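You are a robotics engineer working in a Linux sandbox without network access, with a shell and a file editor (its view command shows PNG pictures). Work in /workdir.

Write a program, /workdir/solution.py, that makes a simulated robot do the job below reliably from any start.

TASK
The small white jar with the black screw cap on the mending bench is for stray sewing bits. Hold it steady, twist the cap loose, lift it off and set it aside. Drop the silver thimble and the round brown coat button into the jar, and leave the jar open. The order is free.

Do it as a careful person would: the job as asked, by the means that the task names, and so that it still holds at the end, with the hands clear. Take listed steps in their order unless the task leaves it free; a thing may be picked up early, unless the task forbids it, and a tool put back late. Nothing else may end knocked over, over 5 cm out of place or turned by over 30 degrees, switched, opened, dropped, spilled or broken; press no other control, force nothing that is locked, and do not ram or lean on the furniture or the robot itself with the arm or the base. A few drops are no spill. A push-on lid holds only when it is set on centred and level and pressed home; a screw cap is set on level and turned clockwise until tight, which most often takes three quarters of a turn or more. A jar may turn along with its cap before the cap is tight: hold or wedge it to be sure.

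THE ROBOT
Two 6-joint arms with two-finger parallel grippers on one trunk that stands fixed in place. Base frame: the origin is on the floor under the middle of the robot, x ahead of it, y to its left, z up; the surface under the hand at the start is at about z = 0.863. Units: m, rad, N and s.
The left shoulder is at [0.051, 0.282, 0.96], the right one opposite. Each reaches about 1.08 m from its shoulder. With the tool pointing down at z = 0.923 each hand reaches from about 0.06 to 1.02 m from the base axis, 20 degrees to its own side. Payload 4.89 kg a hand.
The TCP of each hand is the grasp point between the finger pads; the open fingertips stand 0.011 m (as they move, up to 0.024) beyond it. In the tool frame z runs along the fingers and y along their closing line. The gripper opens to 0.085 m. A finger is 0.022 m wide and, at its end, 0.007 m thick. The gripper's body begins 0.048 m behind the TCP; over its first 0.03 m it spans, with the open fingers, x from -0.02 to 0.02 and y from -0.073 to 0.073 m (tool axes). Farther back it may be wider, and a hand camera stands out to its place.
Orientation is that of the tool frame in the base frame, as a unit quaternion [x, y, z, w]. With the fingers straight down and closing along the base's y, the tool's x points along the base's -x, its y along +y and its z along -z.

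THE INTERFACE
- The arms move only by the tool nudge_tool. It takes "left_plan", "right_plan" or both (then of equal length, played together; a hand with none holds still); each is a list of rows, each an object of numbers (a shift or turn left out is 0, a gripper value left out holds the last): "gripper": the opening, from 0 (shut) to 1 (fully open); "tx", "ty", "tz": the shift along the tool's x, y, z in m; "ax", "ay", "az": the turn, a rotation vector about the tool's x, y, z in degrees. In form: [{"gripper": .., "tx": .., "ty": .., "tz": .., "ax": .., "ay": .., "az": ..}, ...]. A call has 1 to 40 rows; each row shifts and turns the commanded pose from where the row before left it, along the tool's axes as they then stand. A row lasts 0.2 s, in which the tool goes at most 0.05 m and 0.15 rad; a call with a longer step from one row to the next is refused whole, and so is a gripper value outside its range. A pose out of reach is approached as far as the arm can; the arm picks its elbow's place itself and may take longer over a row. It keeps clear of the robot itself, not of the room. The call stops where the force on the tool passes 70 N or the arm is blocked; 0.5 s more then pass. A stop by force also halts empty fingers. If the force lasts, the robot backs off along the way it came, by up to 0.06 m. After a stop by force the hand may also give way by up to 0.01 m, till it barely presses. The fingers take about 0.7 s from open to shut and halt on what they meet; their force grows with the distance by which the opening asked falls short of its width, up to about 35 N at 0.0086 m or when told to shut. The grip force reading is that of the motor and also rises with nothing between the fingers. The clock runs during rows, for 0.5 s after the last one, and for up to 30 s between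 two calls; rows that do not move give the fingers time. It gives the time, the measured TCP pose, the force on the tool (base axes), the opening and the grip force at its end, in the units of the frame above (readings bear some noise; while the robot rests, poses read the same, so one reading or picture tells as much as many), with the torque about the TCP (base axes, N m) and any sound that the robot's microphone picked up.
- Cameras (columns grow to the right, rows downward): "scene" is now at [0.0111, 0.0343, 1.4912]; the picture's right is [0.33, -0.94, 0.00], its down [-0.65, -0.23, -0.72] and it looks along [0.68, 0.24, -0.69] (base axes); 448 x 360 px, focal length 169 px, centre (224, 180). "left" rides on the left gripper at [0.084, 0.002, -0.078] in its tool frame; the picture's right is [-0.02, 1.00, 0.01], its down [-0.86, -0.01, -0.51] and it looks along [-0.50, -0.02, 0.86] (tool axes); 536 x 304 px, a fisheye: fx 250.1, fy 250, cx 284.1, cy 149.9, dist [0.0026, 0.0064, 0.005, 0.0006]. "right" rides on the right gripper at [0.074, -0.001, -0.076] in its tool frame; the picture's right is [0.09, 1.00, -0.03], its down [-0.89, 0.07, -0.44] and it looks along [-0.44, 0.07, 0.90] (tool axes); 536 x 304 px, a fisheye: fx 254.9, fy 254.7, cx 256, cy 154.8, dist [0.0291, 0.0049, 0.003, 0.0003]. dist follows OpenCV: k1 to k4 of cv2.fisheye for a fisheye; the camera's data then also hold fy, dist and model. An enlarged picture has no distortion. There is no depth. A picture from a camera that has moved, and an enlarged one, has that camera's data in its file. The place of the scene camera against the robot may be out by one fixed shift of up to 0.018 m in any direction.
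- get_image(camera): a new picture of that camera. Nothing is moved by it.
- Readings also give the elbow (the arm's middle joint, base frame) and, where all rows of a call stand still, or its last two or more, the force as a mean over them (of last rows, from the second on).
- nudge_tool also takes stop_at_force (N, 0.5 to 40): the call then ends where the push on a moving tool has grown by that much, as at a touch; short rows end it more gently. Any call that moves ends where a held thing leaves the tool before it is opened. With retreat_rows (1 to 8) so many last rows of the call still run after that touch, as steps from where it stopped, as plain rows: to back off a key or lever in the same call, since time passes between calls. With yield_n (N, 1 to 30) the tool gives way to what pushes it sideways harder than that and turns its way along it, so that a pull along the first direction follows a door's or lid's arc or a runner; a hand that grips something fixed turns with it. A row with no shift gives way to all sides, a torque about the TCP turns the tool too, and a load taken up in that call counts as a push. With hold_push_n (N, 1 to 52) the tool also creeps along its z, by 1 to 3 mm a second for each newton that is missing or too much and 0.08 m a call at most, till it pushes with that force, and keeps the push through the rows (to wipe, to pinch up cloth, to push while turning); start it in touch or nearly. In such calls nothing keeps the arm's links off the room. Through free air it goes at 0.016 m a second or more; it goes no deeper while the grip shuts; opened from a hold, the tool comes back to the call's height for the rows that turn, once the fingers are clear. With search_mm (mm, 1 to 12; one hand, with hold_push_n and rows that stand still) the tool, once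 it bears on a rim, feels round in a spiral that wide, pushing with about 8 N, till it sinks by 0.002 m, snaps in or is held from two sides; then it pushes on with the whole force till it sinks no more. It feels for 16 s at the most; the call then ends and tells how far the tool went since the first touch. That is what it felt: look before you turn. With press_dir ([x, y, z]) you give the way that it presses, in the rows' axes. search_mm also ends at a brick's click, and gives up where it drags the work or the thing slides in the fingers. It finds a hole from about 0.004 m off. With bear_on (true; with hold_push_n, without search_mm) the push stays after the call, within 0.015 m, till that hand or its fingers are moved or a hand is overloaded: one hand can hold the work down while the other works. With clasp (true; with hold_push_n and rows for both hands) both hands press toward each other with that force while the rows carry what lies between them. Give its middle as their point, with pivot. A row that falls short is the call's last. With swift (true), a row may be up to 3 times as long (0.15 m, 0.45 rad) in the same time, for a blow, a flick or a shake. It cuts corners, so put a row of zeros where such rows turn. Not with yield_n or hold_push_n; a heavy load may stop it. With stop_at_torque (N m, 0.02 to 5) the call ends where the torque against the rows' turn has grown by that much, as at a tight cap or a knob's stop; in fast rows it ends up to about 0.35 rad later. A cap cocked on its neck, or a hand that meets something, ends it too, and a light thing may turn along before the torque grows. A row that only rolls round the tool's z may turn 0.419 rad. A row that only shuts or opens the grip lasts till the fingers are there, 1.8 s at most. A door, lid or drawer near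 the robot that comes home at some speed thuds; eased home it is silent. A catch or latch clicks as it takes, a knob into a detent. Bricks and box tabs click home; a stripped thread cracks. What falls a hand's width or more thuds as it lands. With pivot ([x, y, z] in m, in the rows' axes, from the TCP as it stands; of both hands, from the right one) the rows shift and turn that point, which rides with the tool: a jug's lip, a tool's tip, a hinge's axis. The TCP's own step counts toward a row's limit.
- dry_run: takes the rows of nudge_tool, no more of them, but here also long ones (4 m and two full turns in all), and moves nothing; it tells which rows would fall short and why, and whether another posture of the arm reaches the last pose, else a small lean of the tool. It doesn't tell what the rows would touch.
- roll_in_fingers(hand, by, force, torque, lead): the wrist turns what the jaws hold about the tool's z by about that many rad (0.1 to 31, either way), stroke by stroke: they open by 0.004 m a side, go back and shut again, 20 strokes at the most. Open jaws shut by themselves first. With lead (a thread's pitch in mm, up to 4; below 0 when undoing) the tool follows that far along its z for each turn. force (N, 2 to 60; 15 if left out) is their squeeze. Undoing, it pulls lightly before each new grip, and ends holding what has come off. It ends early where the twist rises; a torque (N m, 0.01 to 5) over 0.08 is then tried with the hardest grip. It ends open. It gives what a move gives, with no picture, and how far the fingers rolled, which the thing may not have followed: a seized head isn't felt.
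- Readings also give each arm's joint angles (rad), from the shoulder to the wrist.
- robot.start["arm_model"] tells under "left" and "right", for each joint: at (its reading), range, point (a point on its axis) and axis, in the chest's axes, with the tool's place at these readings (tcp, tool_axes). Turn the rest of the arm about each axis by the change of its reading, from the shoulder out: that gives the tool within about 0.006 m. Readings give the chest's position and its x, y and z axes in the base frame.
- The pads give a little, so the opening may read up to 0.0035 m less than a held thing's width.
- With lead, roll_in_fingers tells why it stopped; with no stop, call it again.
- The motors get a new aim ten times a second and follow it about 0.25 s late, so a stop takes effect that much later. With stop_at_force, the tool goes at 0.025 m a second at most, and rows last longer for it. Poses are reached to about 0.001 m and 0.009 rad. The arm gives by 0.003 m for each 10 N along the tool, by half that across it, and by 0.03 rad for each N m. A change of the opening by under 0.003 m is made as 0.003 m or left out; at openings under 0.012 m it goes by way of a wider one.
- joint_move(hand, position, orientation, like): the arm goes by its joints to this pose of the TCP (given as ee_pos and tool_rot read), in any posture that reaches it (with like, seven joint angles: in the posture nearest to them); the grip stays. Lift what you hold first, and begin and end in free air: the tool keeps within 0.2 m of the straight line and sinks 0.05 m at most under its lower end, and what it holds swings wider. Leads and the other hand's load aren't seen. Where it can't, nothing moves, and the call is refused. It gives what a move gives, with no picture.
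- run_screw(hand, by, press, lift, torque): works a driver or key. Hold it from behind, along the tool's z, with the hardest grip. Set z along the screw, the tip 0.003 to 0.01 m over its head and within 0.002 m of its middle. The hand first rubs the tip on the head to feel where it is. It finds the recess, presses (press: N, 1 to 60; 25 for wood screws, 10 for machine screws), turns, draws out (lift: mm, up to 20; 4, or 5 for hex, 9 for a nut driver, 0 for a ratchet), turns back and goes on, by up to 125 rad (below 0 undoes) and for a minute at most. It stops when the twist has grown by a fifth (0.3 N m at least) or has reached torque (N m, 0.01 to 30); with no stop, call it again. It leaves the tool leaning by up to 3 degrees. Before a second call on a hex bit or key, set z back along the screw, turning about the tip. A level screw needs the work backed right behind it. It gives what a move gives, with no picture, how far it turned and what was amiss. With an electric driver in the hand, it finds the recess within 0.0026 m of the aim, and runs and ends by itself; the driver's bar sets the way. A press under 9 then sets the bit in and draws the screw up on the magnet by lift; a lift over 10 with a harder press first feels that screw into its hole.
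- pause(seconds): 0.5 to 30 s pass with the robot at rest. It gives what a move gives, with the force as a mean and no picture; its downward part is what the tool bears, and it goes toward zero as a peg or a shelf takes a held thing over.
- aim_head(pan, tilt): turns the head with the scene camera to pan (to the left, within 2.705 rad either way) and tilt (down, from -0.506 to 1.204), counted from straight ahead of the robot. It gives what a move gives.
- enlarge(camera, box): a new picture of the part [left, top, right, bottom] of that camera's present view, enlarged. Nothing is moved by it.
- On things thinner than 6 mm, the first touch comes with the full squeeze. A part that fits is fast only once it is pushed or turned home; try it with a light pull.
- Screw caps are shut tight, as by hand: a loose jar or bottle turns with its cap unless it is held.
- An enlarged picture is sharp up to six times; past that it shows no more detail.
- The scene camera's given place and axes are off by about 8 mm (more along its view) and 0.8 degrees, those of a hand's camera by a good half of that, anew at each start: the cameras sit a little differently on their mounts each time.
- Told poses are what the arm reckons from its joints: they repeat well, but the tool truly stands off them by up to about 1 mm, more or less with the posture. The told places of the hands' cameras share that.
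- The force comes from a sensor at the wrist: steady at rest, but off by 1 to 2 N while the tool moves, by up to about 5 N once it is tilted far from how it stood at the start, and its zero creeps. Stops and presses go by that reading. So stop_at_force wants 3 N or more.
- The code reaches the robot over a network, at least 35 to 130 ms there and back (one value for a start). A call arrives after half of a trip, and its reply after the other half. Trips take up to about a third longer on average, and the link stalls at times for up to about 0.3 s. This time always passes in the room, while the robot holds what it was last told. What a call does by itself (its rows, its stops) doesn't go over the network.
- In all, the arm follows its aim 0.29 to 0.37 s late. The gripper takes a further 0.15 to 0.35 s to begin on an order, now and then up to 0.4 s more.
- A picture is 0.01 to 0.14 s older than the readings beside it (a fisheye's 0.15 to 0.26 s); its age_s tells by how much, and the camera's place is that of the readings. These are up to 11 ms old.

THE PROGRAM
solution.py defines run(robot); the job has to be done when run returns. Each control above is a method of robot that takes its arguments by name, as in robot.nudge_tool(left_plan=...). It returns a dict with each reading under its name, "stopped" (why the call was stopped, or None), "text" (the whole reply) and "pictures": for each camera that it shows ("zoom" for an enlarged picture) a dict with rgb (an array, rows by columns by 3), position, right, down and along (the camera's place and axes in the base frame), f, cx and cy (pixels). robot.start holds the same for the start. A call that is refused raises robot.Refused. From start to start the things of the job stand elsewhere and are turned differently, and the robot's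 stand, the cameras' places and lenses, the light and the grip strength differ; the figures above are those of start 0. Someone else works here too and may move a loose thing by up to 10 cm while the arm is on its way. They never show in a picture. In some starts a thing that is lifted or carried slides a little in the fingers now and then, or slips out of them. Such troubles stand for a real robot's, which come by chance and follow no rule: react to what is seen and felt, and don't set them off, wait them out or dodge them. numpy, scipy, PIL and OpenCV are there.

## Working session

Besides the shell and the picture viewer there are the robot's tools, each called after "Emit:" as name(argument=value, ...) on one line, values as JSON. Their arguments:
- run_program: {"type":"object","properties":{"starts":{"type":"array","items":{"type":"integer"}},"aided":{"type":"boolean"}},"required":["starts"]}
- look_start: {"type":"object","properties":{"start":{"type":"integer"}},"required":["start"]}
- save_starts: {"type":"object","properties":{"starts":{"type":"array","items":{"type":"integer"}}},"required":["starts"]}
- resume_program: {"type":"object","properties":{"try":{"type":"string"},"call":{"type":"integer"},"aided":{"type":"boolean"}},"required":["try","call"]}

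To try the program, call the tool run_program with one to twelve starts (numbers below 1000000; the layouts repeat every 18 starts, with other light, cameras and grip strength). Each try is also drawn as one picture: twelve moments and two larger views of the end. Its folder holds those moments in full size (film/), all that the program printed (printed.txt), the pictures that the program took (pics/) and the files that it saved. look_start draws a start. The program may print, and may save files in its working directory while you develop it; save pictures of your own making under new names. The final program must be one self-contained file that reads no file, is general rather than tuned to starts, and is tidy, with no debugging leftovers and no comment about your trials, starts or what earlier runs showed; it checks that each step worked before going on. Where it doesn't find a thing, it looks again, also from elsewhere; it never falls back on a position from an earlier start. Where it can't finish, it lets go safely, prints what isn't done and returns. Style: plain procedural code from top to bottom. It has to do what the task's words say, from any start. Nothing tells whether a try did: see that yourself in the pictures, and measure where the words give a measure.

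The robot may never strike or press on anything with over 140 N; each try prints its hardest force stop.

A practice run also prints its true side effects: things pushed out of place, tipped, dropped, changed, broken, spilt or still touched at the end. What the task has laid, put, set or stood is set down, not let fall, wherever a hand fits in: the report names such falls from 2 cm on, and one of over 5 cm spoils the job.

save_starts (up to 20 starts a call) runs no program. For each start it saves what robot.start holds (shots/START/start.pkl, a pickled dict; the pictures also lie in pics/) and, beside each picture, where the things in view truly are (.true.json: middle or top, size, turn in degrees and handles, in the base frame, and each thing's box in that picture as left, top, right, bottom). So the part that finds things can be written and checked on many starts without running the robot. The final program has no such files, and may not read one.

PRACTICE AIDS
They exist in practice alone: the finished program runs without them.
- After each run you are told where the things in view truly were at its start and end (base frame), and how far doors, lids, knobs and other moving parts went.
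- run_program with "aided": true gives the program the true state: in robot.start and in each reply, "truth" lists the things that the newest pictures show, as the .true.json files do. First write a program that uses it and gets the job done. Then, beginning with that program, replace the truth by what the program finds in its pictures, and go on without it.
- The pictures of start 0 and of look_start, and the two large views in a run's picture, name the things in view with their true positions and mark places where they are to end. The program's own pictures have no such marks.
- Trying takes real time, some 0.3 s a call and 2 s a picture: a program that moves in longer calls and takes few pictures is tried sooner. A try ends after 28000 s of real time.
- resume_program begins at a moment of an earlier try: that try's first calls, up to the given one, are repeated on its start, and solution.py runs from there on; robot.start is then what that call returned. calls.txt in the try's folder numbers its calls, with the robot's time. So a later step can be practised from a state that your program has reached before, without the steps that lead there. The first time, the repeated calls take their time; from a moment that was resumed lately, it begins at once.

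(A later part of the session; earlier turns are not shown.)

Emit:
run_program(starts=[180,181,182,183,185,186,187,188,189,190,191,195])

```text
start 180: the program ran to its end; ended at 245 s after 186 calls; force stops 0; side effects: none; picture: runs/022_start180/film.png
truly, at the start (base frame, m): odds jar middle [0.396, 0.011, 0.9], turned -174.0 degrees; thimble middle [0.606, -0.027, 0.873], turned -161.0 degrees; coat button middle [0.264, 0.353, 0.865], turned 66.0 degrees; odds jar cap middle [0.396, 0.011, 0.932], turned -174.0 degrees; thread spool middle [0.512, -0.109, 0.888], turned -137.0 degrees; size tab middle [0.496, -0.045, 0.864], turned -120.0 degrees; thread spool middle [0.548, -0.233, 0.888], turned -132.0 degrees; empty bobbin middle [0.627, -0.104, 0.869], turned 146.0 degrees; thread tension dial middle [0.75, 0.173, 1.098], turned to 90.0 degrees (shut 0.0, open 180.0); coat button middle [0.577, 0.034, 0.865], turned -175.0 degrees; bobbin winder middle [0.796, -0.026, 1.14], slid to 0.0 (shut 0.0, open 0.014); heat press clamp lever middle [0.733, 0.446, 1.076], turned to 100.0 degrees (shut 0.0, open 100.0); sewing machine run switch middle [0.761, -0.041, 0.988], turned to -10.0 degrees (shut -10.0, open 10.0); empty bobbin middle [0.639, -0.211, 0.869], turned 153.0 degrees; sewing machine power switch middle [0.738, -0.067, 0.901], turned to -10.0 degrees (shut -10.0, open 10.0); sewing machine handwheel middle [0.832, -0.102, 1.073], turned to 0.0 degrees (shut 0.0, open 360.0)
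truly, at the end (base frame, m): odds jar middle [0.398, 0.01, 0.9], turned -175.0 degrees; thimble middle [0.385, 0.026, 0.875], turned 108.0 degrees; coat button middle [0.399, 0.003, 0.869], turned 54.0 degrees; thread spool middle [0.548, -0.233, 0.888], turned -132.0 degrees; sewing tape measure middle [0.592, -0.306, 0.87], turned 83.0 degrees; odds jar cap middle [0.395, -0.12, 0.871], turned 75.0 degrees; iron-on patch middle [0.521, 0.486, 0.864], turned 160.0 degrees; thread spool middle [0.512, -0.109, 0.888], turned -137.0 degrees; lint roller middle [0.665, -0.427, 0.889], turned -168.0 degrees; iron-on patch middle [0.608, 0.417, 0.864], turned -161.0 degrees; cocktail napkin middle [0.592, 0.194, 0.864], its own corners [[0.499, 0.283, 0.864], [0.503, 0.106, 0.864], [0.68, 0.108, 0.864], [0.676, 0.285, 0.864]], 100% lying open; heat press clamp lever middle [0.733, 0.446, 1.076], turned to 100.0 degrees (shut 0.0, open 100.0); empty bobbin middle [0.639, -0.211, 0.869], turned 153.0 degrees; thread tension dial middle [0.75, 0.173, 1.098], turned to 90.0 degrees (shut 0.0, open 180.0); heat press dial middle [0.627, 0.526, 0.894], turned to 0.0 degrees (shut 0.0, open 200.0); shuttle cover middle [0.711, 0.247, 0.904], turned to -0.0 degrees (shut 0.0, open 80.0)
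truly, parts that move: thread tension dial turns from 0 (shut) to 180 (open) degrees: 90 at the start, 90 to 90 on the way, 90 at the end; bobbin winder slides from 0 (shut) to 14 (open) mm: 0 at the start, 0 to 0 on the way, 0 at the end; heat press clamp lever turns from 0 (shut) to 100 (open) degrees: 100 at the start, 100 to 100 on the way, 100 at the end; sewing machine run switch turns from -10 (shut) to 10 (open) degrees: -10 at the start, -10 to -10 on the way, -10 at the end; sewing machine power switch turns from -10 (shut) to 10 (open) degrees: -10 at the start, -10 to -10 on the way, -10 at the end; sewing machine handwheel turns from 0 (shut) to 360 (open) degrees: 0 at the start, 0 to 0 on the way, 0 at the end; heat press dial turns from 0 (shut) to 200 (open) degrees: 0 at the start, 0 to 0 on the way, 0 at the end; shuttle cover turns from 0 (shut) to 80 (open) degrees: -0 at the start, -0 to -0 on the way, -0 at the end
Done: the thimble and the button are in the open jar.

start 181: the program ran to its end; ended at 225 s after 177 calls; force stops 0; side effects: none; picture: runs/022_start181/film.png
truly, at the start (base frame, m): odds jar middle [0.32, -0.022, 0.888], turned 174.0 degrees; thimble middle [0.383, -0.026, 0.861], turned 12.0 degrees; coat button middle [0.387, 0.013, 0.853], turned -67.0 degrees; thread spool middle [0.485, -0.262, 0.877], turned -148.0 degrees; thread spool middle [0.551, -0.176, 0.877], turned -166.0 degrees; empty bobbin middle [0.558, -0.255, 0.858], turned 154.0 degrees; bobbin winder middle [0.765, -0.133, 1.129], slid to 0.0 (shut 0.0, open 0.014); thread tension dial middle [0.744, 0.071, 1.087], turned to 90.0 degrees (shut 0.0, open 180.0); sewing tape measure middle [0.49, -0.414, 0.86], turned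 -68.0 degrees; sewing machine handwheel middle [0.792, -0.212, 1.062], turned to 0.0 degrees (shut 0.0, open 360.0); sewing machine run switch middle [0.729, -0.144, 0.977], turned to -10.0 degrees (shut -10.0, open 10.0); size tab middle [0.405, -0.162, 0.852], turned -59.0 degrees; odds jar cap middle [0.32, -0.022, 0.921], turned 174.0 degrees; empty bobbin middle [0.634, -0.188, 0.858], turned -139.0 degrees; lint roller middle [0.619, -0.452, 0.877], turned -115.0 degrees; sewing machine power switch middle [0.704, -0.166, 0.89], turned to -10.0 degrees (shut -10.0, open 10.0)
truly, at the end (base frame, m): odds jar middle [0.321, -0.021, 0.888], turned 174.0 degrees; thimble middle [0.334, -0.021, 0.864], turned 173.0 degrees; coat button middle [0.316, -0.026, 0.857], turned -118.0 degrees; thread spool middle [0.485, -0.262, 0.877], turned -148.0 degrees; odds jar cap middle [0.313, -0.15, 0.859], turned 64.0 degrees; size tab middle [0.405, -0.162, 0.852], turned -59.0 degrees; sewing tape measure middle [0.49, -0.414, 0.86], turned -68.0 degrees; empty bobbin middle [0.558, -0.255, 0.858], turned 154.0 degrees; thread spool middle [0.551, -0.176, 0.877], turned -166.0 degrees; iron-on patch middle [0.577, 0.303, 0.853], turned -114.0 degrees; iron-on patch middle [0.607, 0.38, 0.853], turned -138.0 degrees; lint roller middle [0.619, -0.452, 0.877], turned -115.0 degrees; coat button middle [0.476, -0.044, 0.853], turned 178.0 degrees; denim offcut middle [0.583, 0.51, 0.853], its own corners [[0.514, 0.584, 0.853], [0.511, 0.446, 0.854], [0.648, 0.439, 0.853], [0.651, 0.576, 0.854]], 100% lying open; empty bobbin middle [0.634, -0.188, 0.858], turned -139.0 degrees; heat press dial middle [0.664, 0.435, 0.883], turned to 0.0 degrees (shut 0.0, open 200.0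)
truly, parts that move: bobbin winder slides from 0 (shut) to 14 (open) mm: 0 at the start, 0 to 0 on the way, 0 at the end; thread tension dial turns from 0 (shut) to 180 (open) degrees: 90 at the start, 90 to 90 on the way, 90 at the end; sewing machine handwheel turns from 0 (shut) to 360 (open) degrees: 0 at the start, 0 to 0 on the way, 0 at the end; sewing machine run switch turns from -10 (shut) to 10 (open) degrees: -10 at the start, -10 to -10 on the way, -10 at the end; sewing machine power switch turns from -10 (shut) to 10 (open) degrees: -10 at the start, -10 to -10 on the way, -10 at the end; heat press clamp lever turns from 0 (shut) to 100 (open) degrees: 100 at the start, 100 to 100 on the way, 100 at the end; heat press dial turns from 0 (shut) to 200 (open) degrees: 0 at the start, 0 to 0 on the way, 0 at the end; stitch count dial turns from 0 (shut) to 90 (open) degrees: 0 at the start, 0 to 0 on the way, 0 at the end
Done: the thimble and the button are in the open jar.

start 182: the program ran to its end; ended at 220 s after 157 calls; force stops 0; side effects: none; picture: runs/022_start182/film.png
truly, at the start (base frame, m): odds jar middle [0.269, -0.008, 0.89], turned -167.0 degrees; thimble middle [0.434, -0.161, 0.863], turned 110.0 degrees; coat button middle [0.393, 0.176, 0.855], turned 140.0 degrees; heat press clamp lever middle [0.712, 0.364, 1.066], turned to 100.0 degrees (shut 0.0, open 100.0); bobbin winder middle [0.737, -0.112, 1.131], slid to 0.0 (shut 0.0, open 0.014); presser foot lever middle [0.762, 0.207, 1.017], slid to 0.0002 (shut 0.0, open 0.015); needle bar middle [0.744, 0.168, 0.982], slid to -0.0 (shut 0.0, open 0.014); iron-on patch middle [0.487, 0.332, 0.854], turned -108.0 degrees; shuttle cover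 middle [0.675, 0.167, 0.894], turned to -0.0 degrees (shut 0.0, open 80.0); sewing machine run switch middle [0.701, -0.125, 0.978], turned to -10.0 degrees (shut -10.0, open 10.0); iron-on patch middle [0.607, 0.308, 0.854], turned -170.0 degrees; sewing machine handwheel middle [0.767, -0.19, 1.063], turned to 0.0 degrees (shut 0.0, open 360.0); thread spool middle [0.473, -0.242, 0.878], turned 164.0 degrees; cocktail napkin middle [0.552, 0.124, 0.854], its own corners [[0.466, 0.219, 0.854], [0.455, 0.043, 0.854], [0.633, 0.031, 0.854], [0.643, 0.208, 0.854]], 100% lying open; thread spool middle [0.541, -0.191, 0.878], turned 179.0 degrees; thread spool middle [0.785, -0.032, 1.148], turned -180.0 degrees
truly, at the end (base frame, m): odds jar middle [0.269, -0.008, 0.89], turned -166.0 degrees; thimble middle [0.266, -0.001, 0.87], turned 113.0 degrees; coat button middle [0.269, -0.006, 0.859], turned 160.0 degrees; thread spool middle [0.473, -0.242, 0.878], turned 164.0 degrees; iron-on patch middle [0.487, 0.332, 0.854], turned -108.0 degrees; odds jar cap middle [0.339, -0.114, 0.861], turned 84.0 degrees; empty bobbin middle [0.536, -0.291, 0.859], turned -178.0 degrees; thread spool middle [0.541, -0.191, 0.878], turned 179.0 degrees; lint roller middle [0.561, -0.505, 0.879], turned 151.0 degrees; sewing tape measure middle [0.59, -0.352, 0.861], turned -67.0 degrees; heat press clamp lever middle [0.712, 0.364, 1.066], turned to 100.0 degrees (shut 0.0, open 100.0); iron-on patch middle [0.607, 0.308, 0.854], turned -170.0 degrees; denim offcut middle [0.529, 0.523, 0.855], its own corners [[0.458, 0.594, 0.855], [0.46, 0.457, 0.856], [0.597, 0.454, 0.854], [0.595, 0.591, 0.856]], 100% lying open; heat press dial middle [0.613, 0.452, 0.884], turned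 to 0.0 degrees (shut 0.0, open 200.0); size tab middle [0.401, -0.034, 0.854], turned -40.0 degrees; empty bobbin middle [0.591, -0.18, 0.859], turned 176.0 degrees
truly, parts that move: heat press clamp lever turns from 0 (shut) to 100 (open) degrees: 100 at the start, 100 to 100 on the way, 100 at the end; bobbin winder slides from 0 (shut) to 14 (open) mm: 0 at the start, 0 to 0 on the way, 0 at the end; presser foot lever slides from 0 (shut) to 15 (open) mm: 0.2 at the start, 0.2 to 0.2 on the way, 0.2 at the end; needle bar slides from 0 (shut) to 14 (open) mm: -0 at the start, -0 to -0 on the way, -0 at the end; shuttle cover turns from 0 (shut) to 80 (open) degrees: -0 at the start, -0 to -0 on the way, -0 at the end; sewing machine run switch turns from -10 (shut) to 10 (open) degrees: -10 at the start, -10 to -10 on the way, -10 at the end; sewing machine handwheel turns from 0 (shut) to 360 (open) degrees: 0 at the start, 0 to 0 on the way, 0 at the end; heat press dial turns from 0 (shut) to 200 (open) degrees: 0 at the start, 0 to 0 on the way, 0 at the end
Done: the thimble and the button are in the open jar.

start 183: the program ran to its end; ended at 248 s after 186 calls; force stops 0; side effects: none; picture: runs/022_start183/film.png
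truly, at the start (base frame, m): odds jar middle [0.277, 0.038, 0.891], turned -178.0 degrees; thimble middle [0.372, -0.263, 0.864], turned -79.0 degrees; coat button middle [0.355, 0.365, 0.856], turned -130.0 degrees; thread tension dial middle [0.735, 0.165, 1.089], turned to 90.0 degrees (shut 0.0, open 180.0); bobbin winder middle [0.769, -0.037, 1.131], slid to 0.0 (shut 0.0, open 0.014); heat press clamp lever middle [0.734, 0.439, 1.067], turned to 100.0 degrees (shut 0.0, open 100.0); thread spool middle [0.496, -0.099, 0.879], turned -177.0 degrees; presser foot lever middle [0.787, 0.283, 1.017], slid to 0.0002 (shut 0.0, open 0.015); thread spool middle [0.531, -0.217, 0.879], turned 145.0 degrees; thread spool middle [0.816, 0.045, 1.149], turned -178.0 degrees; size tab middle [0.403, -0.081, 0.855], turned -136.0 degrees; sewing machine run switch middle [0.734, -0.05, 0.979], turned to -10.0 degrees (shut -10.0, open 10.0); sewing machine handwheel middle [0.801, -0.114, 1.064], turned to 0.0 degrees (shut 0.0, open 360.0); cocktail napkin middle [0.579, 0.195, 0.855], its own corners [[0.491, 0.289, 0.855], [0.485, 0.112, 0.855], [0.662, 0.104, 0.855], [0.668, 0.281, 0.855]], 100% lying open; empty bobbin middle [0.565, -0.106, 0.86], turned 130.0 degrees; shuttle cover middle [0.701, 0.241, 0.895], turned to -0.0 degrees (shut 0.0, open 80.0)
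truly, at the end (base frame, m): odds jar middle [0.276, 0.038, 0.891], turned -179.0 degrees; thimble middle [0.278, 0.016, 0.868], turned -113.0 degrees; coat button middle [0.278, 0.038, 0.86], turned -137.0 degrees; sewing tape measure middle [0.517, -0.291, 0.862], turned 50.0 degrees; thread spool middle [0.531, -0.217, 0.879], turned 145.0 degrees; odds jar cap middle [0.309, -0.102, 0.862], turned 71.0 degrees; iron-on patch middle [0.499, 0.455, 0.855], turned 159.0 degrees; lint roller middle [0.619, -0.391, 0.88], turned 172.0 degrees; iron-on patch middle [0.564, 0.405, 0.855], turned 177.0 degrees; size tab middle [0.403, -0.081, 0.855], turned -136.0 degrees; thread spool middle [0.496, -0.099, 0.879], turned -177.0 degrees; empty bobbin middle [0.591, -0.206, 0.86], turned -132.0 degrees; cocktail napkin middle [0.579, 0.195, 0.855], its own corners [[0.491, 0.289, 0.855], [0.485, 0.112, 0.855], [0.662, 0.104, 0.855], [0.668, 0.281, 0.855]], 100% lying open; empty bobbin middle [0.565, -0.106, 0.86], turned 130.0 degrees; coat button middle [0.436, 0.033, 0.856], turned -178.0 degrees; heat press clamp lever middle [0.734, 0.439, 1.067], turned to 100.0 degrees (shut 0.0, open 100.0)
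truly, parts that move: thread tension dial turns from 0 (shut) to 180 (open) degrees: 90 at the start, 90 to 90 on the way, 90 at the end; bobbin winder slides from 0 (shut) to 14 (open) mm: 0 at the start, 0 to 0 on the way, 0 at the end; heat press clamp lever turns from 0 (shut) to 100 (open) degrees: 100 at the start, 100 to 100 on the way, 100 at the end; presser foot lever slides from 0 (shut) to 15 (open) mm: 0.2 at the start, 0.2 to 0.2 on the way, 0.2 at the end; sewing machine run switch turns from -10 (shut) to 10 (open) degrees: -10 at the start, -10 to -10 on the way, -10 at the end; sewing machine handwheel turns from 0 (shut) to 360 (open) degrees: 0 at the start, 0 to 0 on the way, 0 at the end; shuttle cover turns from 0 (shut) to 80 (open) degrees: -0 at the start, -0 to -0 on the way, -0 at the end; stitch count dial turns from 0 (shut) to 90 (open) degrees: 0 at the start, 0 to 0 on the way, 0 at the end
Done: the thimble and the button are in the open jar.

start 185: the program ran to its end; ended at 227 s after 168 calls; force stops 0; side effects: none; picture: runs/022_start185/film.png
truly, at the start (base frame, m): odds jar middle [0.614, -0.111, 0.892], turned 175.0 degrees; thimble middle [0.7, -0.251, 0.866], turned 135.0 degrees; coat button middle [0.464, 0.232, 0.857], turned 142.0 degrees; odds jar cap middle [0.614, -0.111, 0.925], turned 175.0 degrees
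truly, at the end (base frame, m): odds jar middle [0.613, -0.11, 0.892], turned 174.0 degrees; thimble middle [0.621, -0.109, 0.871], turned -156.0 degrees; coat button middle [0.612, -0.106, 0.861], turned 153.0 degrees; iron-on patch middle [0.76, 0.347, 0.857], turned 165.0 degrees; odds jar cap middle [0.586, -0.238, 0.863], turned 64.0 degrees; thread spool middle [0.801, -0.32, 0.881], turned -118.0 degrees; iron-on patch middle [0.8, 0.283, 0.857], turned 153.0 degrees; heat press clamp lever middle [0.942, 0.333, 1.069], turned to 100.0 degrees (shut 0.0, open 100.0); denim offcut middle [0.744, 0.472, 0.857], its own corners [[0.665, 0.535, 0.857], [0.682, 0.399, 0.858], [0.818, 0.411, 0.857], [0.802, 0.547, 0.858]], 100% lying open; heat press dial middle [0.835, 0.41, 0.887], turned to 0.0 degrees (shut 0.0, open 200.0); lint roller middle [0.869, -0.55, 0.881], turned 147.0 degrees; thread spool middle [0.796, -0.217, 0.881], turned 154.0 degrees; size tab middle [0.749, -0.183, 0.856], turned -138.0 degrees; sewing tape measure middle [0.888, -0.435, 0.863], turned -99.0 degrees; empty bobbin middle [0.899, -0.295, 0.862], turned 175.0 degrees; heat press switch middle [0.819, 0.579, 0.887], turned to -10.0 degrees (shut -10.0, open 10.0)
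truly, parts that move: heat press clamp lever turns from 0 (shut) to 100 (open) degrees: 100 at the start, 100 to 100 on the way, 100 at the end; heat press dial turns from 0 (shut) to 200 (open) degrees: 0 at the start, 0 to 0 on the way, 0 at the end; heat press switch turns from -10 (shut) to 10 (open) degrees: -10 at the start, -10 to -10 on the way, -10 at the end; stitch count dial turns from 0 (shut) to 90 (open) degrees: 0 at the start, 0 to 0 on the way, 0 at the end; sewing machine power switch turns from -10 (shut) to 10 (open) degrees: -10 at the start, -10 to -10 on the way, -10 at the end; sewing machine run switch turns from -10 (shut) to 10 (open) degrees: -10 at the start, -10 to -10 on the way, -10 at the end; shuttle cover turns from 0 (shut) to 80 (open) degrees: -0 at the start, -0 to -0 on the way, -0 at the end; thread tension dial turns from 0 (shut) to 180 (open) degrees: 90 at the start, 90 to 90 on the way, 90 at the end
Done: the thimble and the button are in the open jar.

start 186: the program ran to its end; ended at 222 s after 190 calls; force stops 0; side effects: none; picture: runs/022_start186/film.png
truly, at the start (base frame, m): odds jar middle [0.373, -0.112, 0.905], turned 168.0 degrees; thimble middle [0.449, -0.123, 0.878], turned 0.0 degrees; coat button middle [0.454, 0.116, 0.87], turned -4.0 degrees; odds jar cap middle [0.373, -0.112, 0.937], turned 168.0 degrees; thread spool middle [0.53, -0.282, 0.893], turned 146.0 degrees; thread spool middle [0.559, -0.366, 0.893], turned 174.0 degrees; bobbin winder middle [0.828, -0.258, 1.146], slid to 0.0 (shut 0.0, open 0.014); cocktail napkin middle [0.666, -0.006, 0.869], its own corners [[0.59, 0.098, 0.869], [0.563, -0.077, 0.869], [0.738, -0.105, 0.869], [0.765, 0.07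, 0.869]], 100% lying open; size tab middle [0.473, -0.18, 0.869], turned -151.0 degrees; iron-on patch middle [0.692, 0.2, 0.869], turned -130.0 degrees; coat button middle [0.531, -0.152, 0.87], turned 175.0 degrees; sewing machine run switch middle [0.792, -0.267, 0.993], turned to -10.0 degrees (shut -10.0, open 10.0); sewing tape measure middle [0.594, -0.464, 0.876], turned 2.0 degrees; heat press clamp lever middle [0.848, 0.219, 1.081], turned to 100.0 degrees (shut 0.0, open 100.0); sewing machine handwheel middle [0.851, -0.338, 1.078], turned to 0.0 degrees (shut 0.0, open 360.0); iron-on patch middle [0.698, 0.268, 0.869], turned 145.0 degrees
truly, at the end (base frame, m): odds jar middle [0.373, -0.112, 0.905], turned 168.0 degrees; thimble middle [0.373, -0.12, 0.885], turned -14.0 degrees; coat button middle [0.372, -0.114, 0.874], turned 1.0 degrees; odds jar cap middle [0.375, -0.241, 0.876], turned 58.0 degrees; thread spool middle [0.559, -0.366, 0.893], turned 174.0 degrees; thread spool middle [0.53, -0.282, 0.893], turned 146.0 degrees; sewing tape measure middle [0.594, -0.464, 0.876], turned 2.0 degrees; size tab middle [0.473, -0.18, 0.869], turned -151.0 degrees; empty bobbin middle [0.646, -0.416, 0.874], turned 128.0 degrees; coat button middle [0.531, -0.152, 0.87], turned 175.0 degrees; denim offcut middle [0.681, 0.394, 0.87], its own corners [[0.617, 0.472, 0.87], [0.606, 0.335, 0.871], [0.742, 0.319, 0.869], [0.753, 0.456, 0.871]], 100% lying open; empty bobbin middle [0.695, -0.337, 0.874], turned 148.0 degrees; iron-on patch middle [0.698, 0.268, 0.869], turned 145.0 degrees; lint roller middle [0.691, -0.63, 0.894], turned 156.0 degrees; iron-on patch middle [0.692, 0.2, 0.869], turned -130.0 degrees
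truly, parts that move: bobbin winder slides from 0 (shut) to 14 (open) mm: 0 at the start, 0 to 0 on the way, 0 at the end; sewing machine run switch turns from -10 (shut) to 10 (open) degrees: -10 at the start, -10 to -10 on the way, -10 at the end; heat press clamp lever turns from 0 (shut) to 100 (open) degrees: 100 at the start, 100 to 100 on the way, 100 at the end; sewing machine handwheel turns from 0 (shut) to 360 (open) degrees: 0 at the start, 0 to 0 on the way, 0 at the end; sewing machine power switch turns from -10 (shut) to 10 (open) degrees: -10 at the start, -10 to -10 on the way, -10 at the end; stitch count dial turns from 0 (shut) to 90 (open) degrees: 0 at the start, 0 to 0 on the way, 0 at the end; shuttle cover turns from 0 (shut) to 80 (open) degrees: -0 at the start, -0 to -0 on the way, -0 at the end; thread tension dial turns from 0 (shut) to 180 (open) degrees: 90 at the start, 90 to 90 on the way, 90 at the end
Done: the thimble and the button are in the open jar.

start 187: the program ran to its end; ended at 231 s after 157 calls; force stops 0; side effects: none; picture: runs/022_start187/film.png
truly, at the start (base frame, m): odds jar middle [0.387, -0.043, 0.904], turned 172.0 degrees; thimble middle [0.46, -0.266, 0.877], turned 132.0 degrees; coat button middle [0.417, 0.138, 0.869], turned -130.0 degrees; thread tension dial middle [0.736, 0.083, 1.103], turned to 90.0 degrees (shut 0.0, open 180.0); odds jar cap middle [0.387, -0.043, 0.937], turned 172.0 degrees; bobbin winder middle [0.766, -0.12, 1.145], slid to 0.0 (shut 0.0, open 0.014); sewing machine handwheel middle [0.796, -0.197, 1.078], turned to 0.0 degrees (shut 0.0, open 360.0); thread spool middle [0.504, -0.202, 0.893], turned -147.0 degrees; thread spool middle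 [0.515, -0.291, 0.893], turned 167.0 degrees; cocktail napkin middle [0.58, 0.116, 0.868], its own corners [[0.494, 0.211, 0.868], [0.484, 0.035, 0.868], [0.661, 0.024, 0.869], [0.671, 0.2, 0.869]], 100% lying open; sewing machine run switch middle [0.73, -0.132, 0.993], turned to -10.0 degrees (shut -10.0, open 10.0); empty bobbin middle [0.575, -0.178, 0.874], turned 171.0 degrees; size tab middle [0.541, -0.143, 0.868], turned -111.0 degrees; needle bar middle [0.772, 0.161, 0.996], slid to -0.0 (shut 0.0, open 0.014); coat button middle [0.57, -0.042, 0.869], turned -179.0 degrees; shuttle cover middle [0.703, 0.16, 0.908], turned to -0.0 degrees (shut 0.0, open 80.0)
truly, at the end (base frame, m): odds jar middle [0.386, -0.044, 0.904], turned 172.0 degrees; thimble middle [0.386, -0.032, 0.884], turned 159.0 degrees; coat button middle [0.387, -0.048, 0.873], turned -136.0 degrees; thread spool middle [0.515, -0.291, 0.893], turned 167.0 degrees; thread spool middle [0.504, -0.202, 0.893], turned -147.0 degrees; odds jar cap middle [0.385, -0.173, 0.875], turned 63.0 degrees; iron-on patch middle [0.559, 0.311, 0.869], turned 151.0 degrees; lint roller middle [0.569, -0.521, 0.894], turned -173.0 degrees; sewing tape measure middle [0.595, -0.414, 0.875], turned -82.0 degrees; heat press clamp lever middle [0.74, 0.357, 1.081], turned to 100.0 degrees (shut 0.0, open 100.0); iron-on patch middle [0.599, 0.412, 0.869], turned 137.0 degrees; empty bobbin middle [0.575, -0.178, 0.874], turned 171.0 degrees; empty bobbin middle [0.632, -0.291, 0.874], turned 129.0 degrees; size tab middle [0.541, -0.143, 0.868], turned -111.0 degrees; heat press dial middle [0.64, 0.444, 0.899], turned to 0.0 degrees (shut 0.0, open 200.0); denim offcut middle [0.556, 0.515, 0.87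], its own corners [[0.485, 0.586, 0.869], [0.487, 0.449, 0.87], [0.624, 0.447, 0.869], [0.622, 0.584, 0.87]], 100% lying open
truly, parts that move: thread tension dial turns from 0 (shut) to 180 (open) degrees: 90 at the start, 90 to 90 on the way, 90 at the end; bobbin winder slides from 0 (shut) to 14 (open) mm: 0 at the start, 0 to 0 on the way, 0 at the end; sewing machine handwheel turns from 0 (shut) to 360 (open) degrees: 0 at the start, 0 to 0 on the way, 0 at the end; sewing machine run switch turns from -10 (shut) to 10 (open) degrees: -10 at the start, -10 to -10 on the way, -10 at the end; needle bar slides from 0 (shut) to 14 (open) mm: -0 at the start, -0 to -0 on the way, -0 at the end; shuttle cover turns from 0 (shut) to 80 (open) degrees: -0 at the start, -0 to -0 on the way, -0 at the end; heat press clamp lever turns from 0 (shut) to 100 (open) degrees: 100 at the start, 100 to 100 on the way, 100 at the end; heat press dial turns from 0 (shut) to 200 (open) degrees: 0 at the start, 0 to 0 on the way, 0 at the end
Done: the thimble and the button are in the open jar.

start 188: the program ran to its end; ended at 219 s after 157 calls; force stops 0; side effects: none; picture: runs/022_start188/film.png
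truly, at the start (base frame, m): odds jar middle [0.393, -0.001, 0.896], turned -171.0 degrees; thimble middle [0.327, -0.191, 0.87], turned -131.0 degrees; coat button middle [0.305, -0.037, 0.861], turned 19.0 degrees; thread tension dial middle [0.728, 0.153, 1.095], turned to 90.0 degrees (shut 0.0, open 180.0); lint roller middle [0.635, -0.386, 0.886], turned 133.0 degrees; needle bar middle [0.763, 0.231, 0.988], slid to -0.0 (shut 0.0, open 0.014); presser foot lever middle [0.781, 0.27, 1.023], slid to 0.0002 (shut 0.0, open 0.015); cocktail napkin middle [0.572, 0.184, 0.861], its own corners [[0.485, 0.278, 0.861], [0.477, 0.101, 0.861], [0.654, 0.092, 0.861], [0.662, 0.269, 0.861]], 100% lying open; sewing tape measure middle [0.49, -0.335, 0.867], turned -85.0 degrees; shuttle cover middle [0.695, 0.229, 0.9], turned to -0.0 degrees (shut 0.0, open 80.0); thread spool middle [0.808, 0.032, 1.155], turned -179.0 degrees; odds jar cap middle [0.393, -0.001, 0.929], turned -171.0 degrees; label print button middle [0.798, -0.378, 0.923], slid to -0.0 (shut 0.0, open 0.003); heat press clamp lever middle [0.728, 0.426, 1.073], turned to 100.0 degrees (shut 0.0, open 100.0); sewing machine handwheel middle [0.792, -0.127, 1.07], turned to 0.0 degrees (shut 0.0, open 360.0); label text dial middle [0.812, -0.308, 0.93], turned to 0.0 degrees (shut 0.0, open 180.0)
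truly, at the end (base frame, m): odds jar middle [0.393, -0.002, 0.896], turned -171.0 degrees; thimble middle [0.399, -0.02, 0.872], turned -142.0 degrees; coat button middle [0.391, -0.001, 0.865], turned 19.0 degrees; sewing tape measure middle [0.49, -0.335, 0.867], turned -85.0 degrees; thread spool middle [0.489, -0.17, 0.885], turned -178.0 degrees; iron-on patch middle [0.533, 0.399, 0.861], turned -179.0 degrees; odds jar cap middle [0.397, -0.131, 0.867], turned 75.0 degrees; lint roller middle [0.635, -0.386, 0.886], turned 133.0 degrees; thread spool middle [0.502, -0.119, 0.885], turned -133.0 degrees; empty bobbin middle [0.581, -0.203, 0.866], turned -168.0 degrees; iron-on patch middle [0.593, 0.409, 0.861], turned -167.0 degrees; cocktail napkin middle [0.572, 0.184, 0.861], its own corners [[0.485, 0.278, 0.861], [0.477, 0.101, 0.861], [0.654, 0.092, 0.861], [0.662, 0.269, 0.861]], 100% lying open; heat press clamp lever middle [0.728, 0.426, 1.073], turned to 100.0 degrees (shut 0.0, open 100.0); thread tension dial middle [0.728, 0.153, 1.095], turned to 90.0 degrees (shut 0.0, open 180.0); empty bobbin middle [0.635, -0.186, 0.866], turned -123.0 degrees; heat press dial middle [0.628, 0.513, 0.891], turned to 0.0 degrees (shut 0.0, open 200.0)
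truly, parts that move: thread tension dial turns from 0 (shut) to 180 (open) degrees: 90 at the start, 90 to 90 on the way, 90 at the end; needle bar slides from 0 (shut) to 14 (open) mm: -0 at the start, -0 to -0 on the way, -0 at the end; presser foot lever slides from 0 (shut) to 15 (open) mm: 0.2 at the start, 0.2 to 0.2 on the way, 0.2 at the end; shuttle cover turns from 0 (shut) to 80 (open) degrees: -0 at the start, -0 to -0 on the way, -0 at the end; label print button slides from 0 (shut) to 3 (open) mm: -0 at the start, -0 to -0 on the way, -0 at the end; heat press clamp lever turns from 0 (shut) to 100 (open) degrees: 100 at the start, 100 to 100 on the way, 100 at the end; sewing machine handwheel turns from 0 (shut) to 360 (open) degrees: 0 at the start, 0 to 0 on the way, 0 at the end; label text dial turns from 0 (shut) to 180 (open) degrees: 0 at the start, 0 to 0 on the way, 0 at the end
Done: the thimble and the button are in the open jar.

start 189: the program ran to its end; ended at 224 s after 161 calls; force stops 0; side effects: none; picture: runs/022_start189/film.png
truly, at the start (base frame, m): odds jar middle [0.364, 0.016, 0.904], turned -174.0 degrees; thimble middle [0.447, -0.209, 0.877], turned -28.0 degrees; coat button middle [0.3, 0.296, 0.869], turned -26.0 degrees; thread tension dial middle [0.751, 0.173, 1.103], turned to 90.0 degrees (shut 0.0, open 180.0); heat press clamp lever middle [0.742, 0.447, 1.081], turned to 100.0 degrees (shut 0.0, open 100.0); presser foot lever middle [0.8, 0.293, 1.031], slid to 0.0002 (shut 0.0, open 0.015); cocktail napkin middle [0.594, 0.199, 0.869], its own corners [[0.503, 0.29, 0.869], [0.502, 0.113, 0.869], [0.68, 0.11, 0.869], [0.681, 0.287, 0.869]], 100% lying open; odds jar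 cap middle [0.364, 0.016, 0.937], turned -174.0 degrees; thread spool middle [0.551, -0.203, 0.893], turned -168.0 degrees; shuttle cover middle [0.715, 0.248, 0.908], turned to -0.0 degrees (shut 0.0, open 80.0); bobbin winder middle [0.791, -0.028, 1.145], slid to 0.0 (shut 0.0, open 0.014); thread spool middle [0.583, -0.091, 0.893], turned -154.0 degrees; iron-on patch middle [0.65, 0.403, 0.869], turned 172.0 degrees; thread spool middle [0.835, 0.055, 1.163], turned -177.0 degrees; size tab middle [0.537, -0.074, 0.869], turned -69.0 degrees; iron-on patch middle [0.564, 0.497, 0.869], turned -167.0 degrees
truly, at the end (base frame, m): odds jar middle [0.362, 0.016, 0.904], turned -175.0 degrees; thimble middle [0.36, 0.027, 0.884], turned -26.0 degrees; coat button middle [0.362, 0.018, 0.873], turned -39.0 degrees; odds jar cap middle [0.363, -0.115, 0.875], turned 75.0 degrees; thread spool middle [0.551, -0.203, 0.893], turned -168.0 degrees; lint roller middle [0.612, -0.447, 0.894], turned 152.0 degrees; sewing tape measure middle [0.614, -0.279, 0.875], turned -165.0 degrees; cocktail napkin middle [0.594, 0.199, 0.869], its own corners [[0.503, 0.29, 0.869], [0.502, 0.113, 0.869], [0.68, 0.11, 0.869], [0.681, 0.287, 0.869]], 100% lying open; iron-on patch middle [0.564, 0.497, 0.869], turned -167.0 degrees; thread spool middle [0.583, -0.091, 0.893], turned -154.0 degrees; heat press clamp lever middle [0.742, 0.447, 1.081], turned to 100.0 degrees (shut 0.0, open 100.0); iron-on patch middle [0.65, 0.403, 0.869], turned 172.0 degrees; size tab middle [0.537, -0.074, 0.869], turned -69.0 degrees; empty bobbin middle [0.648, -0.202, 0.874], turned 165.0 degrees; thread tension dial middle [0.751, 0.173, 1.103], turned to 90.0 degrees (shut 0.0, open 180.0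); folded glasses middle [0.593, -0.577, 0.889], turned -125.0 degrees
truly, parts that move: thread tension dial turns from 0 (shut) to 180 (open) degrees: 90 at the start, 90 to 90 on the way, 90 at the end; heat press clamp lever turns from 0 (shut) to 100 (open) degrees: 100 at the start, 100 to 100 on the way, 100 at the end; presser foot lever slides from 0 (shut) to 15 (open) mm: 0.2 at the start, 0.2 to 0.2 on the way, 0.2 at the end; shuttle cover turns from 0 (shut) to 80 (open) degrees: -0 at the start, -0 to -0 on the way, -0 at the end; bobbin winder slides from 0 (shut) to 14 (open) mm: 0 at the start, 0 to 0 on the way, 0 at the end; heat press dial turns from 0 (shut) to 200 (open) degrees: 0 at the start, 0 to 0 on the way, 0 at the end; stitch count dial turns from 0 (shut) to 90 (open) degrees: 0 at the start, 0 to 0 on the way, 0 at the end; sewing machine run switch turns from -10 (shut) to 10 (open) degrees: -10 at the start, -10 to -10 on the way, -10 at the end
Done: the thimble and the button are in the open jar.

start 190: the program ran to its end; ended at 222 s after 154 calls; force stops 0; side effects: none; picture: runs/022_start190/film.png
truly, at the start (base frame, m): odds jar middle [0.597, -0.014, 0.887], turned 163.0 degrees; thimble middle [0.665, -0.075, 0.86], turned 166.0 degrees; coat button middle [0.51, 0.066, 0.852], turned -21.0 degrees; odds jar cap middle [0.597, -0.014, 0.919], turned 163.0 degrees; thread spool middle [0.643, -0.135, 0.875], turned 161.0 degrees; thread spool middle [0.717, -0.171, 0.875], turned 145.0 degrees; lint roller middle [0.736, -0.484, 0.876], turned -176.0 degrees; empty bobbin middle [0.758, -0.237, 0.856], turned -138.0 degrees; sewing tape measure middle [0.78, -0.328, 0.858],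 turned -125.0 degrees; empty bobbin middle [0.796, -0.196, 0.856], turned -131.0 degrees; cocktail napkin middle [0.738, 0.168, 0.851], its own corners [[0.65, 0.262, 0.851], [0.643, 0.085, 0.851], [0.82, 0.076, 0.851], [0.828, 0.253, 0.851]], 100% lying open
truly, at the end (base frame, m): odds jar middle [0.598, -0.015, 0.887], turned 163.0 degrees; thimble middle [0.598, -0.014, 0.867], turned -112.0 degrees; coat button middle [0.598, -0.013, 0.856], turned -31.0 degrees; heat press clamp lever middle [0.894, 0.41, 1.063], turned to 100.0 degrees (shut 0.0, open 100.0); thread spool middle [0.717, -0.171, 0.875], turned 145.0 degrees; thread spool middle [0.643, -0.135, 0.875], turned 161.0 degrees; lint roller middle [0.736, -0.484, 0.876], turned -176.0 degrees; iron-on patch middle [0.692, 0.454, 0.851], turned -141.0 degrees; empty bobbin middle [0.758, -0.237, 0.856], turned -138.0 degrees; sewing tape measure middle [0.78, -0.328, 0.858], turned -125.0 degrees; odds jar cap middle [0.537, -0.13, 0.858], turned 49.0 degrees; iron-on patch middle [0.748, 0.441, 0.851], turned -142.0 degrees; cocktail napkin middle [0.738, 0.168, 0.851], its own corners [[0.65, 0.262, 0.851], [0.643, 0.085, 0.851], [0.82, 0.076, 0.851], [0.828, 0.253, 0.851]], 100% lying open; thread tension dial middle [0.894, 0.137, 1.085], turned to 90.0 degrees (shut 0.0, open 180.0); empty bobbin middle [0.796, -0.196, 0.856], turned -131.0 degrees; heat press dial middle [0.794, 0.497, 0.881], turned to 0.0 degrees (shut 0.0, open 200.0)
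truly, parts that move: heat press clamp lever turns from 0 (shut) to 100 (open) degrees: 100 at the start, 100 to 100 on the way, 100 at the end; thread tension dial turns from 0 (shut) to 180 (open) degrees: 90 at the start, 90 to 90 on the way, 90 at the end; heat press dial turns from 0 (shut) to 200 (open) degrees: 0 at the start, 0 to 0 on the way, 0 at the end; shuttle cover turns from 0 (shut) to 80 (open) degrees: -0 at the start, -0 to -0 on the way, -0 at the end; presser foot lever slides from 0 (shut) to 15 (open) mm: 0.2 at the start, 0.2 to 0.2 on the way, 0.2 at the end; needle bar slides from 0 (shut) to 14 (open) mm: -0 at the start, -0 to -0 on the way, -0 at the end; stitch count dial turns from 0 (shut) to 90 (open) degrees: 0 at the start, 0 to 0 on the way, 0 at the end; sewing machine run switch turns from -10 (shut) to 10 (open) degrees: -10 at the start, -10 to -10 on the way, -10 at the end
Done: the thimble and the button are in the open jar.

start 191: the program ran to its end; ended at 219 s after 150 calls; force stops 0; side effects: none; picture: runs/022_start191/film.png
truly, at the start (base frame, m): odds jar middle [0.399, -0.039, 0.903], turned -172.0 degrees; thimble middle [0.569, -0.109, 0.877], turned -144.0 degrees; coat button middle [0.384, 0.023, 0.868], turned -24.0 degrees; thread tension dial middle [0.745, 0.106, 1.102], turned to 90.0 degrees (shut 0.0, open 180.0); odds jar cap middle [0.399, -0.039, 0.936], turned -172.0 degrees; thread spool middle [0.488, -0.271, 0.892], turned 147.0 degrees; bobbin winder middle [0.755, -0.098, 1.144], slid to 0.0 (shut 0.0, open 0.014); sewing machine handwheel middle [0.777, -0.179, 1.077], turned to 0.0 degrees (shut 0.0, open 360.0); sewing tape measure middle [0.551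, -0.299, 0.874], turned -117.0 degrees; thread spool middle [0.469, -0.134, 0.892], turned 163.0 degrees; lint roller middle [0.529, -0.474, 0.892], turned 152.0 degrees; cocktail napkin middle [0.593, 0.154, 0.867], its own corners [[0.516, 0.258, 0.867], [0.49, 0.083, 0.867], [0.665, 0.054, 0.868], [0.692, 0.229, 0.868]], 100% lying open; empty bobbin middle [0.571, -0.198, 0.873], turned -141.0 degrees; sewing machine run switch middle [0.718, -0.107, 0.992], turned to -10.0 degrees (shut -10.0, open 10.0); size tab middle [0.531, -0.06, 0.867], turned -91.0 degrees; empty bobbin middle [0.609, -0.171, 0.873], turned 153.0 degrees
truly, at the end (base frame, m): odds jar middle [0.4, -0.04, 0.903], turned -172.0 degrees; thimble middle [0.39, -0.056, 0.882], turned -146.0 degrees; coat button middle [0.401, -0.038, 0.872], turned 48.0 degrees; thread spool middle [0.488, -0.271, 0.892], turned 147.0 degrees; lint roller middle [0.529, -0.474, 0.892], turned 152.0 degrees; sewing tape measure middle [0.551, -0.299, 0.874], turned -117.0 degrees; odds jar cap middle [0.373, -0.167, 0.874], turned 78.0 degrees; thread spool middle [0.469, -0.134, 0.892], turned 163.0 degrees; iron-on patch middle [0.605, 0.345, 0.868], turned -161.0 degrees; empty bobbin middle [0.571, -0.198, 0.873], turned -141.0 degrees; folded glasses middle [0.471, -0.592, 0.887], turned -74.0 degrees; cocktail napkin middle [0.593, 0.154, 0.867], its own corners [[0.516, 0.258, 0.867], [0.49, 0.083, 0.867], [0.665, 0.054, 0.868], [0.692, 0.229, 0.868]], 100% lying open; empty bobbin middle [0.609, -0.171, 0.873], turned 153.0 degrees; heat press clamp lever middle [0.775, 0.378, 1.08], turned to 100.0 degrees (shut 0.0, open 100.0); iron-on patch middle [0.667, 0.372, 0.868], turned -174.0 degrees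; heat press dial middle [0.685, 0.475, 0.898], turned to 0.0 degrees (shut 0.0, open 200.0)
truly, parts that move: thread tension dial turns from 0 (shut) to 180 (open) degrees: 90 at the start, 90 to 90 on the way, 90 at the end; bobbin winder slides from 0 (shut) to 14 (open) mm: 0 at the start, 0 to 0 on the way, 0 at the end; sewing machine handwheel turns from 0 (shut) to 360 (open) degrees: 0 at the start, 0 to 0 on the way, 0 at the end; sewing machine run switch turns from -10 (shut) to 10 (open) degrees: -10 at the start, -10 to -10 on the way, -10 at the end; heat press clamp lever turns from 0 (shut) to 100 (open) degrees: 100 at the start, 100 to 100 on the way, 100 at the end; heat press dial turns from 0 (shut) to 200 (open) degrees: 0 at the start, 0 to 0 on the way, 0 at the end; stitch count dial turns from 0 (shut) to 90 (open) degrees: 0 at the start, 0 to 0 on the way, 0 at the end; sewing machine power switch turns from -10 (shut) to 10 (open) degrees: -10 at the start, -10 to -10 on the way, -10 at the end
Done: the thimble and the button are in the open jar.

start 195: the program ran to its end; ended at 263 s after 242 calls; force stops 0; side effects: none; picture: runs/022_start195/film.png
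truly, at the start (base frame, m): odds jar middle [0.239, -0.029, 0.888], turned 178.0 degrees; thimble middle [0.309, -0.261, 0.862], turned 56.0 degrees; coat button middle [0.284, 0.086, 0.853], turned -1.0 degrees; thread tension dial middle [0.702, 0.11, 1.087], turned to 90.0 degrees (shut 0.0, open 180.0); thread spool middle [0.777, -0.014, 1.147], turned 179.0 degrees; lint roller middle [0.53, -0.479, 0.877], turned -160.0 degrees; coat button middle [0.404, -0.009, 0.853], turned 179.0 degrees; sewing machine run switch middle [0.691, -0.105, 0.976], turned to -10.0 degrees (shut -10.0, open 10.0); cocktail napkin middle [0.547, 0.146, 0.852], its own corners [[0.463, 0.244, 0.852], [0.449, 0.068, 0.852], [0.626, 0.052, 0.852], [0.64, 0.229, 0.853]], 100% lying open; sewing tape measure middle [0.571, -0.348, 0.86], turned -118.0 degrees; thread spool middle [0.452, -0.229, 0.877], turned -174.0 degrees; sewing machine middle [0.758, 0.036, 1.009], turned -91.0 degrees; odds jar cap middle [0.239, -0.029, 0.921], turned 178.0 degrees; needle bar middle [0.74, 0.186, 0.98], slid to -0.0 (shut 0.0, open 0.014); thread spool middle [0.461, -0.136, 0.877], turned 137.0 degrees; stitch count dial middle [0.665, -0.033, 0.89], turned to 0.0 degrees (shut 0.0, open 90.0)
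truly, at the end (base frame, m): odds jar middle [0.238, -0.029, 0.888], turned 178.0 degrees; thimble middle [0.227, -0.034, 0.864], turned 104.0 degrees; coat button middle [0.237, -0.016, 0.857], turned -124.0 degrees; thread spool middle [0.452, -0.229, 0.877], turned -174.0 degrees; odds jar cap middle [0.308, -0.139, 0.859], turned 68.0 degrees; lint roller middle [0.53, -0.479, 0.877], turned -160.0 degrees; thread spool middle [0.461, -0.136, 0.877], turned 137.0 degrees; iron-on patch middle [0.537, 0.353, 0.853], turned -116.0 degrees; sewing tape measure middle [0.571, -0.348, 0.86], turned -118.0 degrees; empty bobbin middle [0.588, -0.231, 0.857], turned 151.0 degrees; cocktail napkin middle [0.547, 0.146, 0.852], its own corners [[0.463, 0.244, 0.852], [0.449, 0.068, 0.852], [0.626, 0.052, 0.852], [0.64, 0.229, 0.853]], 100% lying open; heat press clamp lever middle [0.713, 0.383, 1.065], turned to 100.0 degrees (shut 0.0, open 100.0); iron-on patch middle [0.615, 0.352, 0.853], turned -177.0 degrees; heat press dial middle [0.616, 0.473, 0.883], turned to 0.0 degrees (shut 0.0, open 200.0); denim offcut middle [0.533, 0.546, 0.853], its own corners [[0.463, 0.619, 0.853], [0.462, 0.482, 0.854], [0.599, 0.476, 0.853], [0.6, 0.613, 0.854]], 100% lying open; size tab middle [0.329, -0.012, 0.852], turned -74.0 degrees
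truly, parts that move: thread tension dial turns from 0 (shut) to 180 (open) degrees: 90 at the start, 90 to 90 on the way, 90 at the end; sewing machine run switch turns from -10 (shut) to 10 (open) degrees: -10 at the start, -10 to -10 on the way, -10 at the end; needle bar slides from 0 (shut) to 14 (open) mm: -0 at the start, -0 to -0 on the way, -0 at the end; stitch count dial turns from 0 (shut) to 90 (open) degrees: 0 at the start, 0 to 0 on the way, 0 at the end; bobbin winder slides from 0 (shut) to 14 (open) mm: 0 at the start, 0 to 0 on the way, 0 at the end; heat press clamp lever turns from 0 (shut) to 100 (open) degrees: 100 at the start, 100 to 100 on the way, 100 at the end; heat press dial turns from 0 (shut) to 200 (open) degrees: 0 at the start, 0 to 0 on the way, 0 at the end; sewing machine handwheel turns from 0 (shut) to 360 (open) degrees: 0 at the start, 0 to 0 on the way, 0 at the end
Done: the thimble and the button are in the open jar.
```

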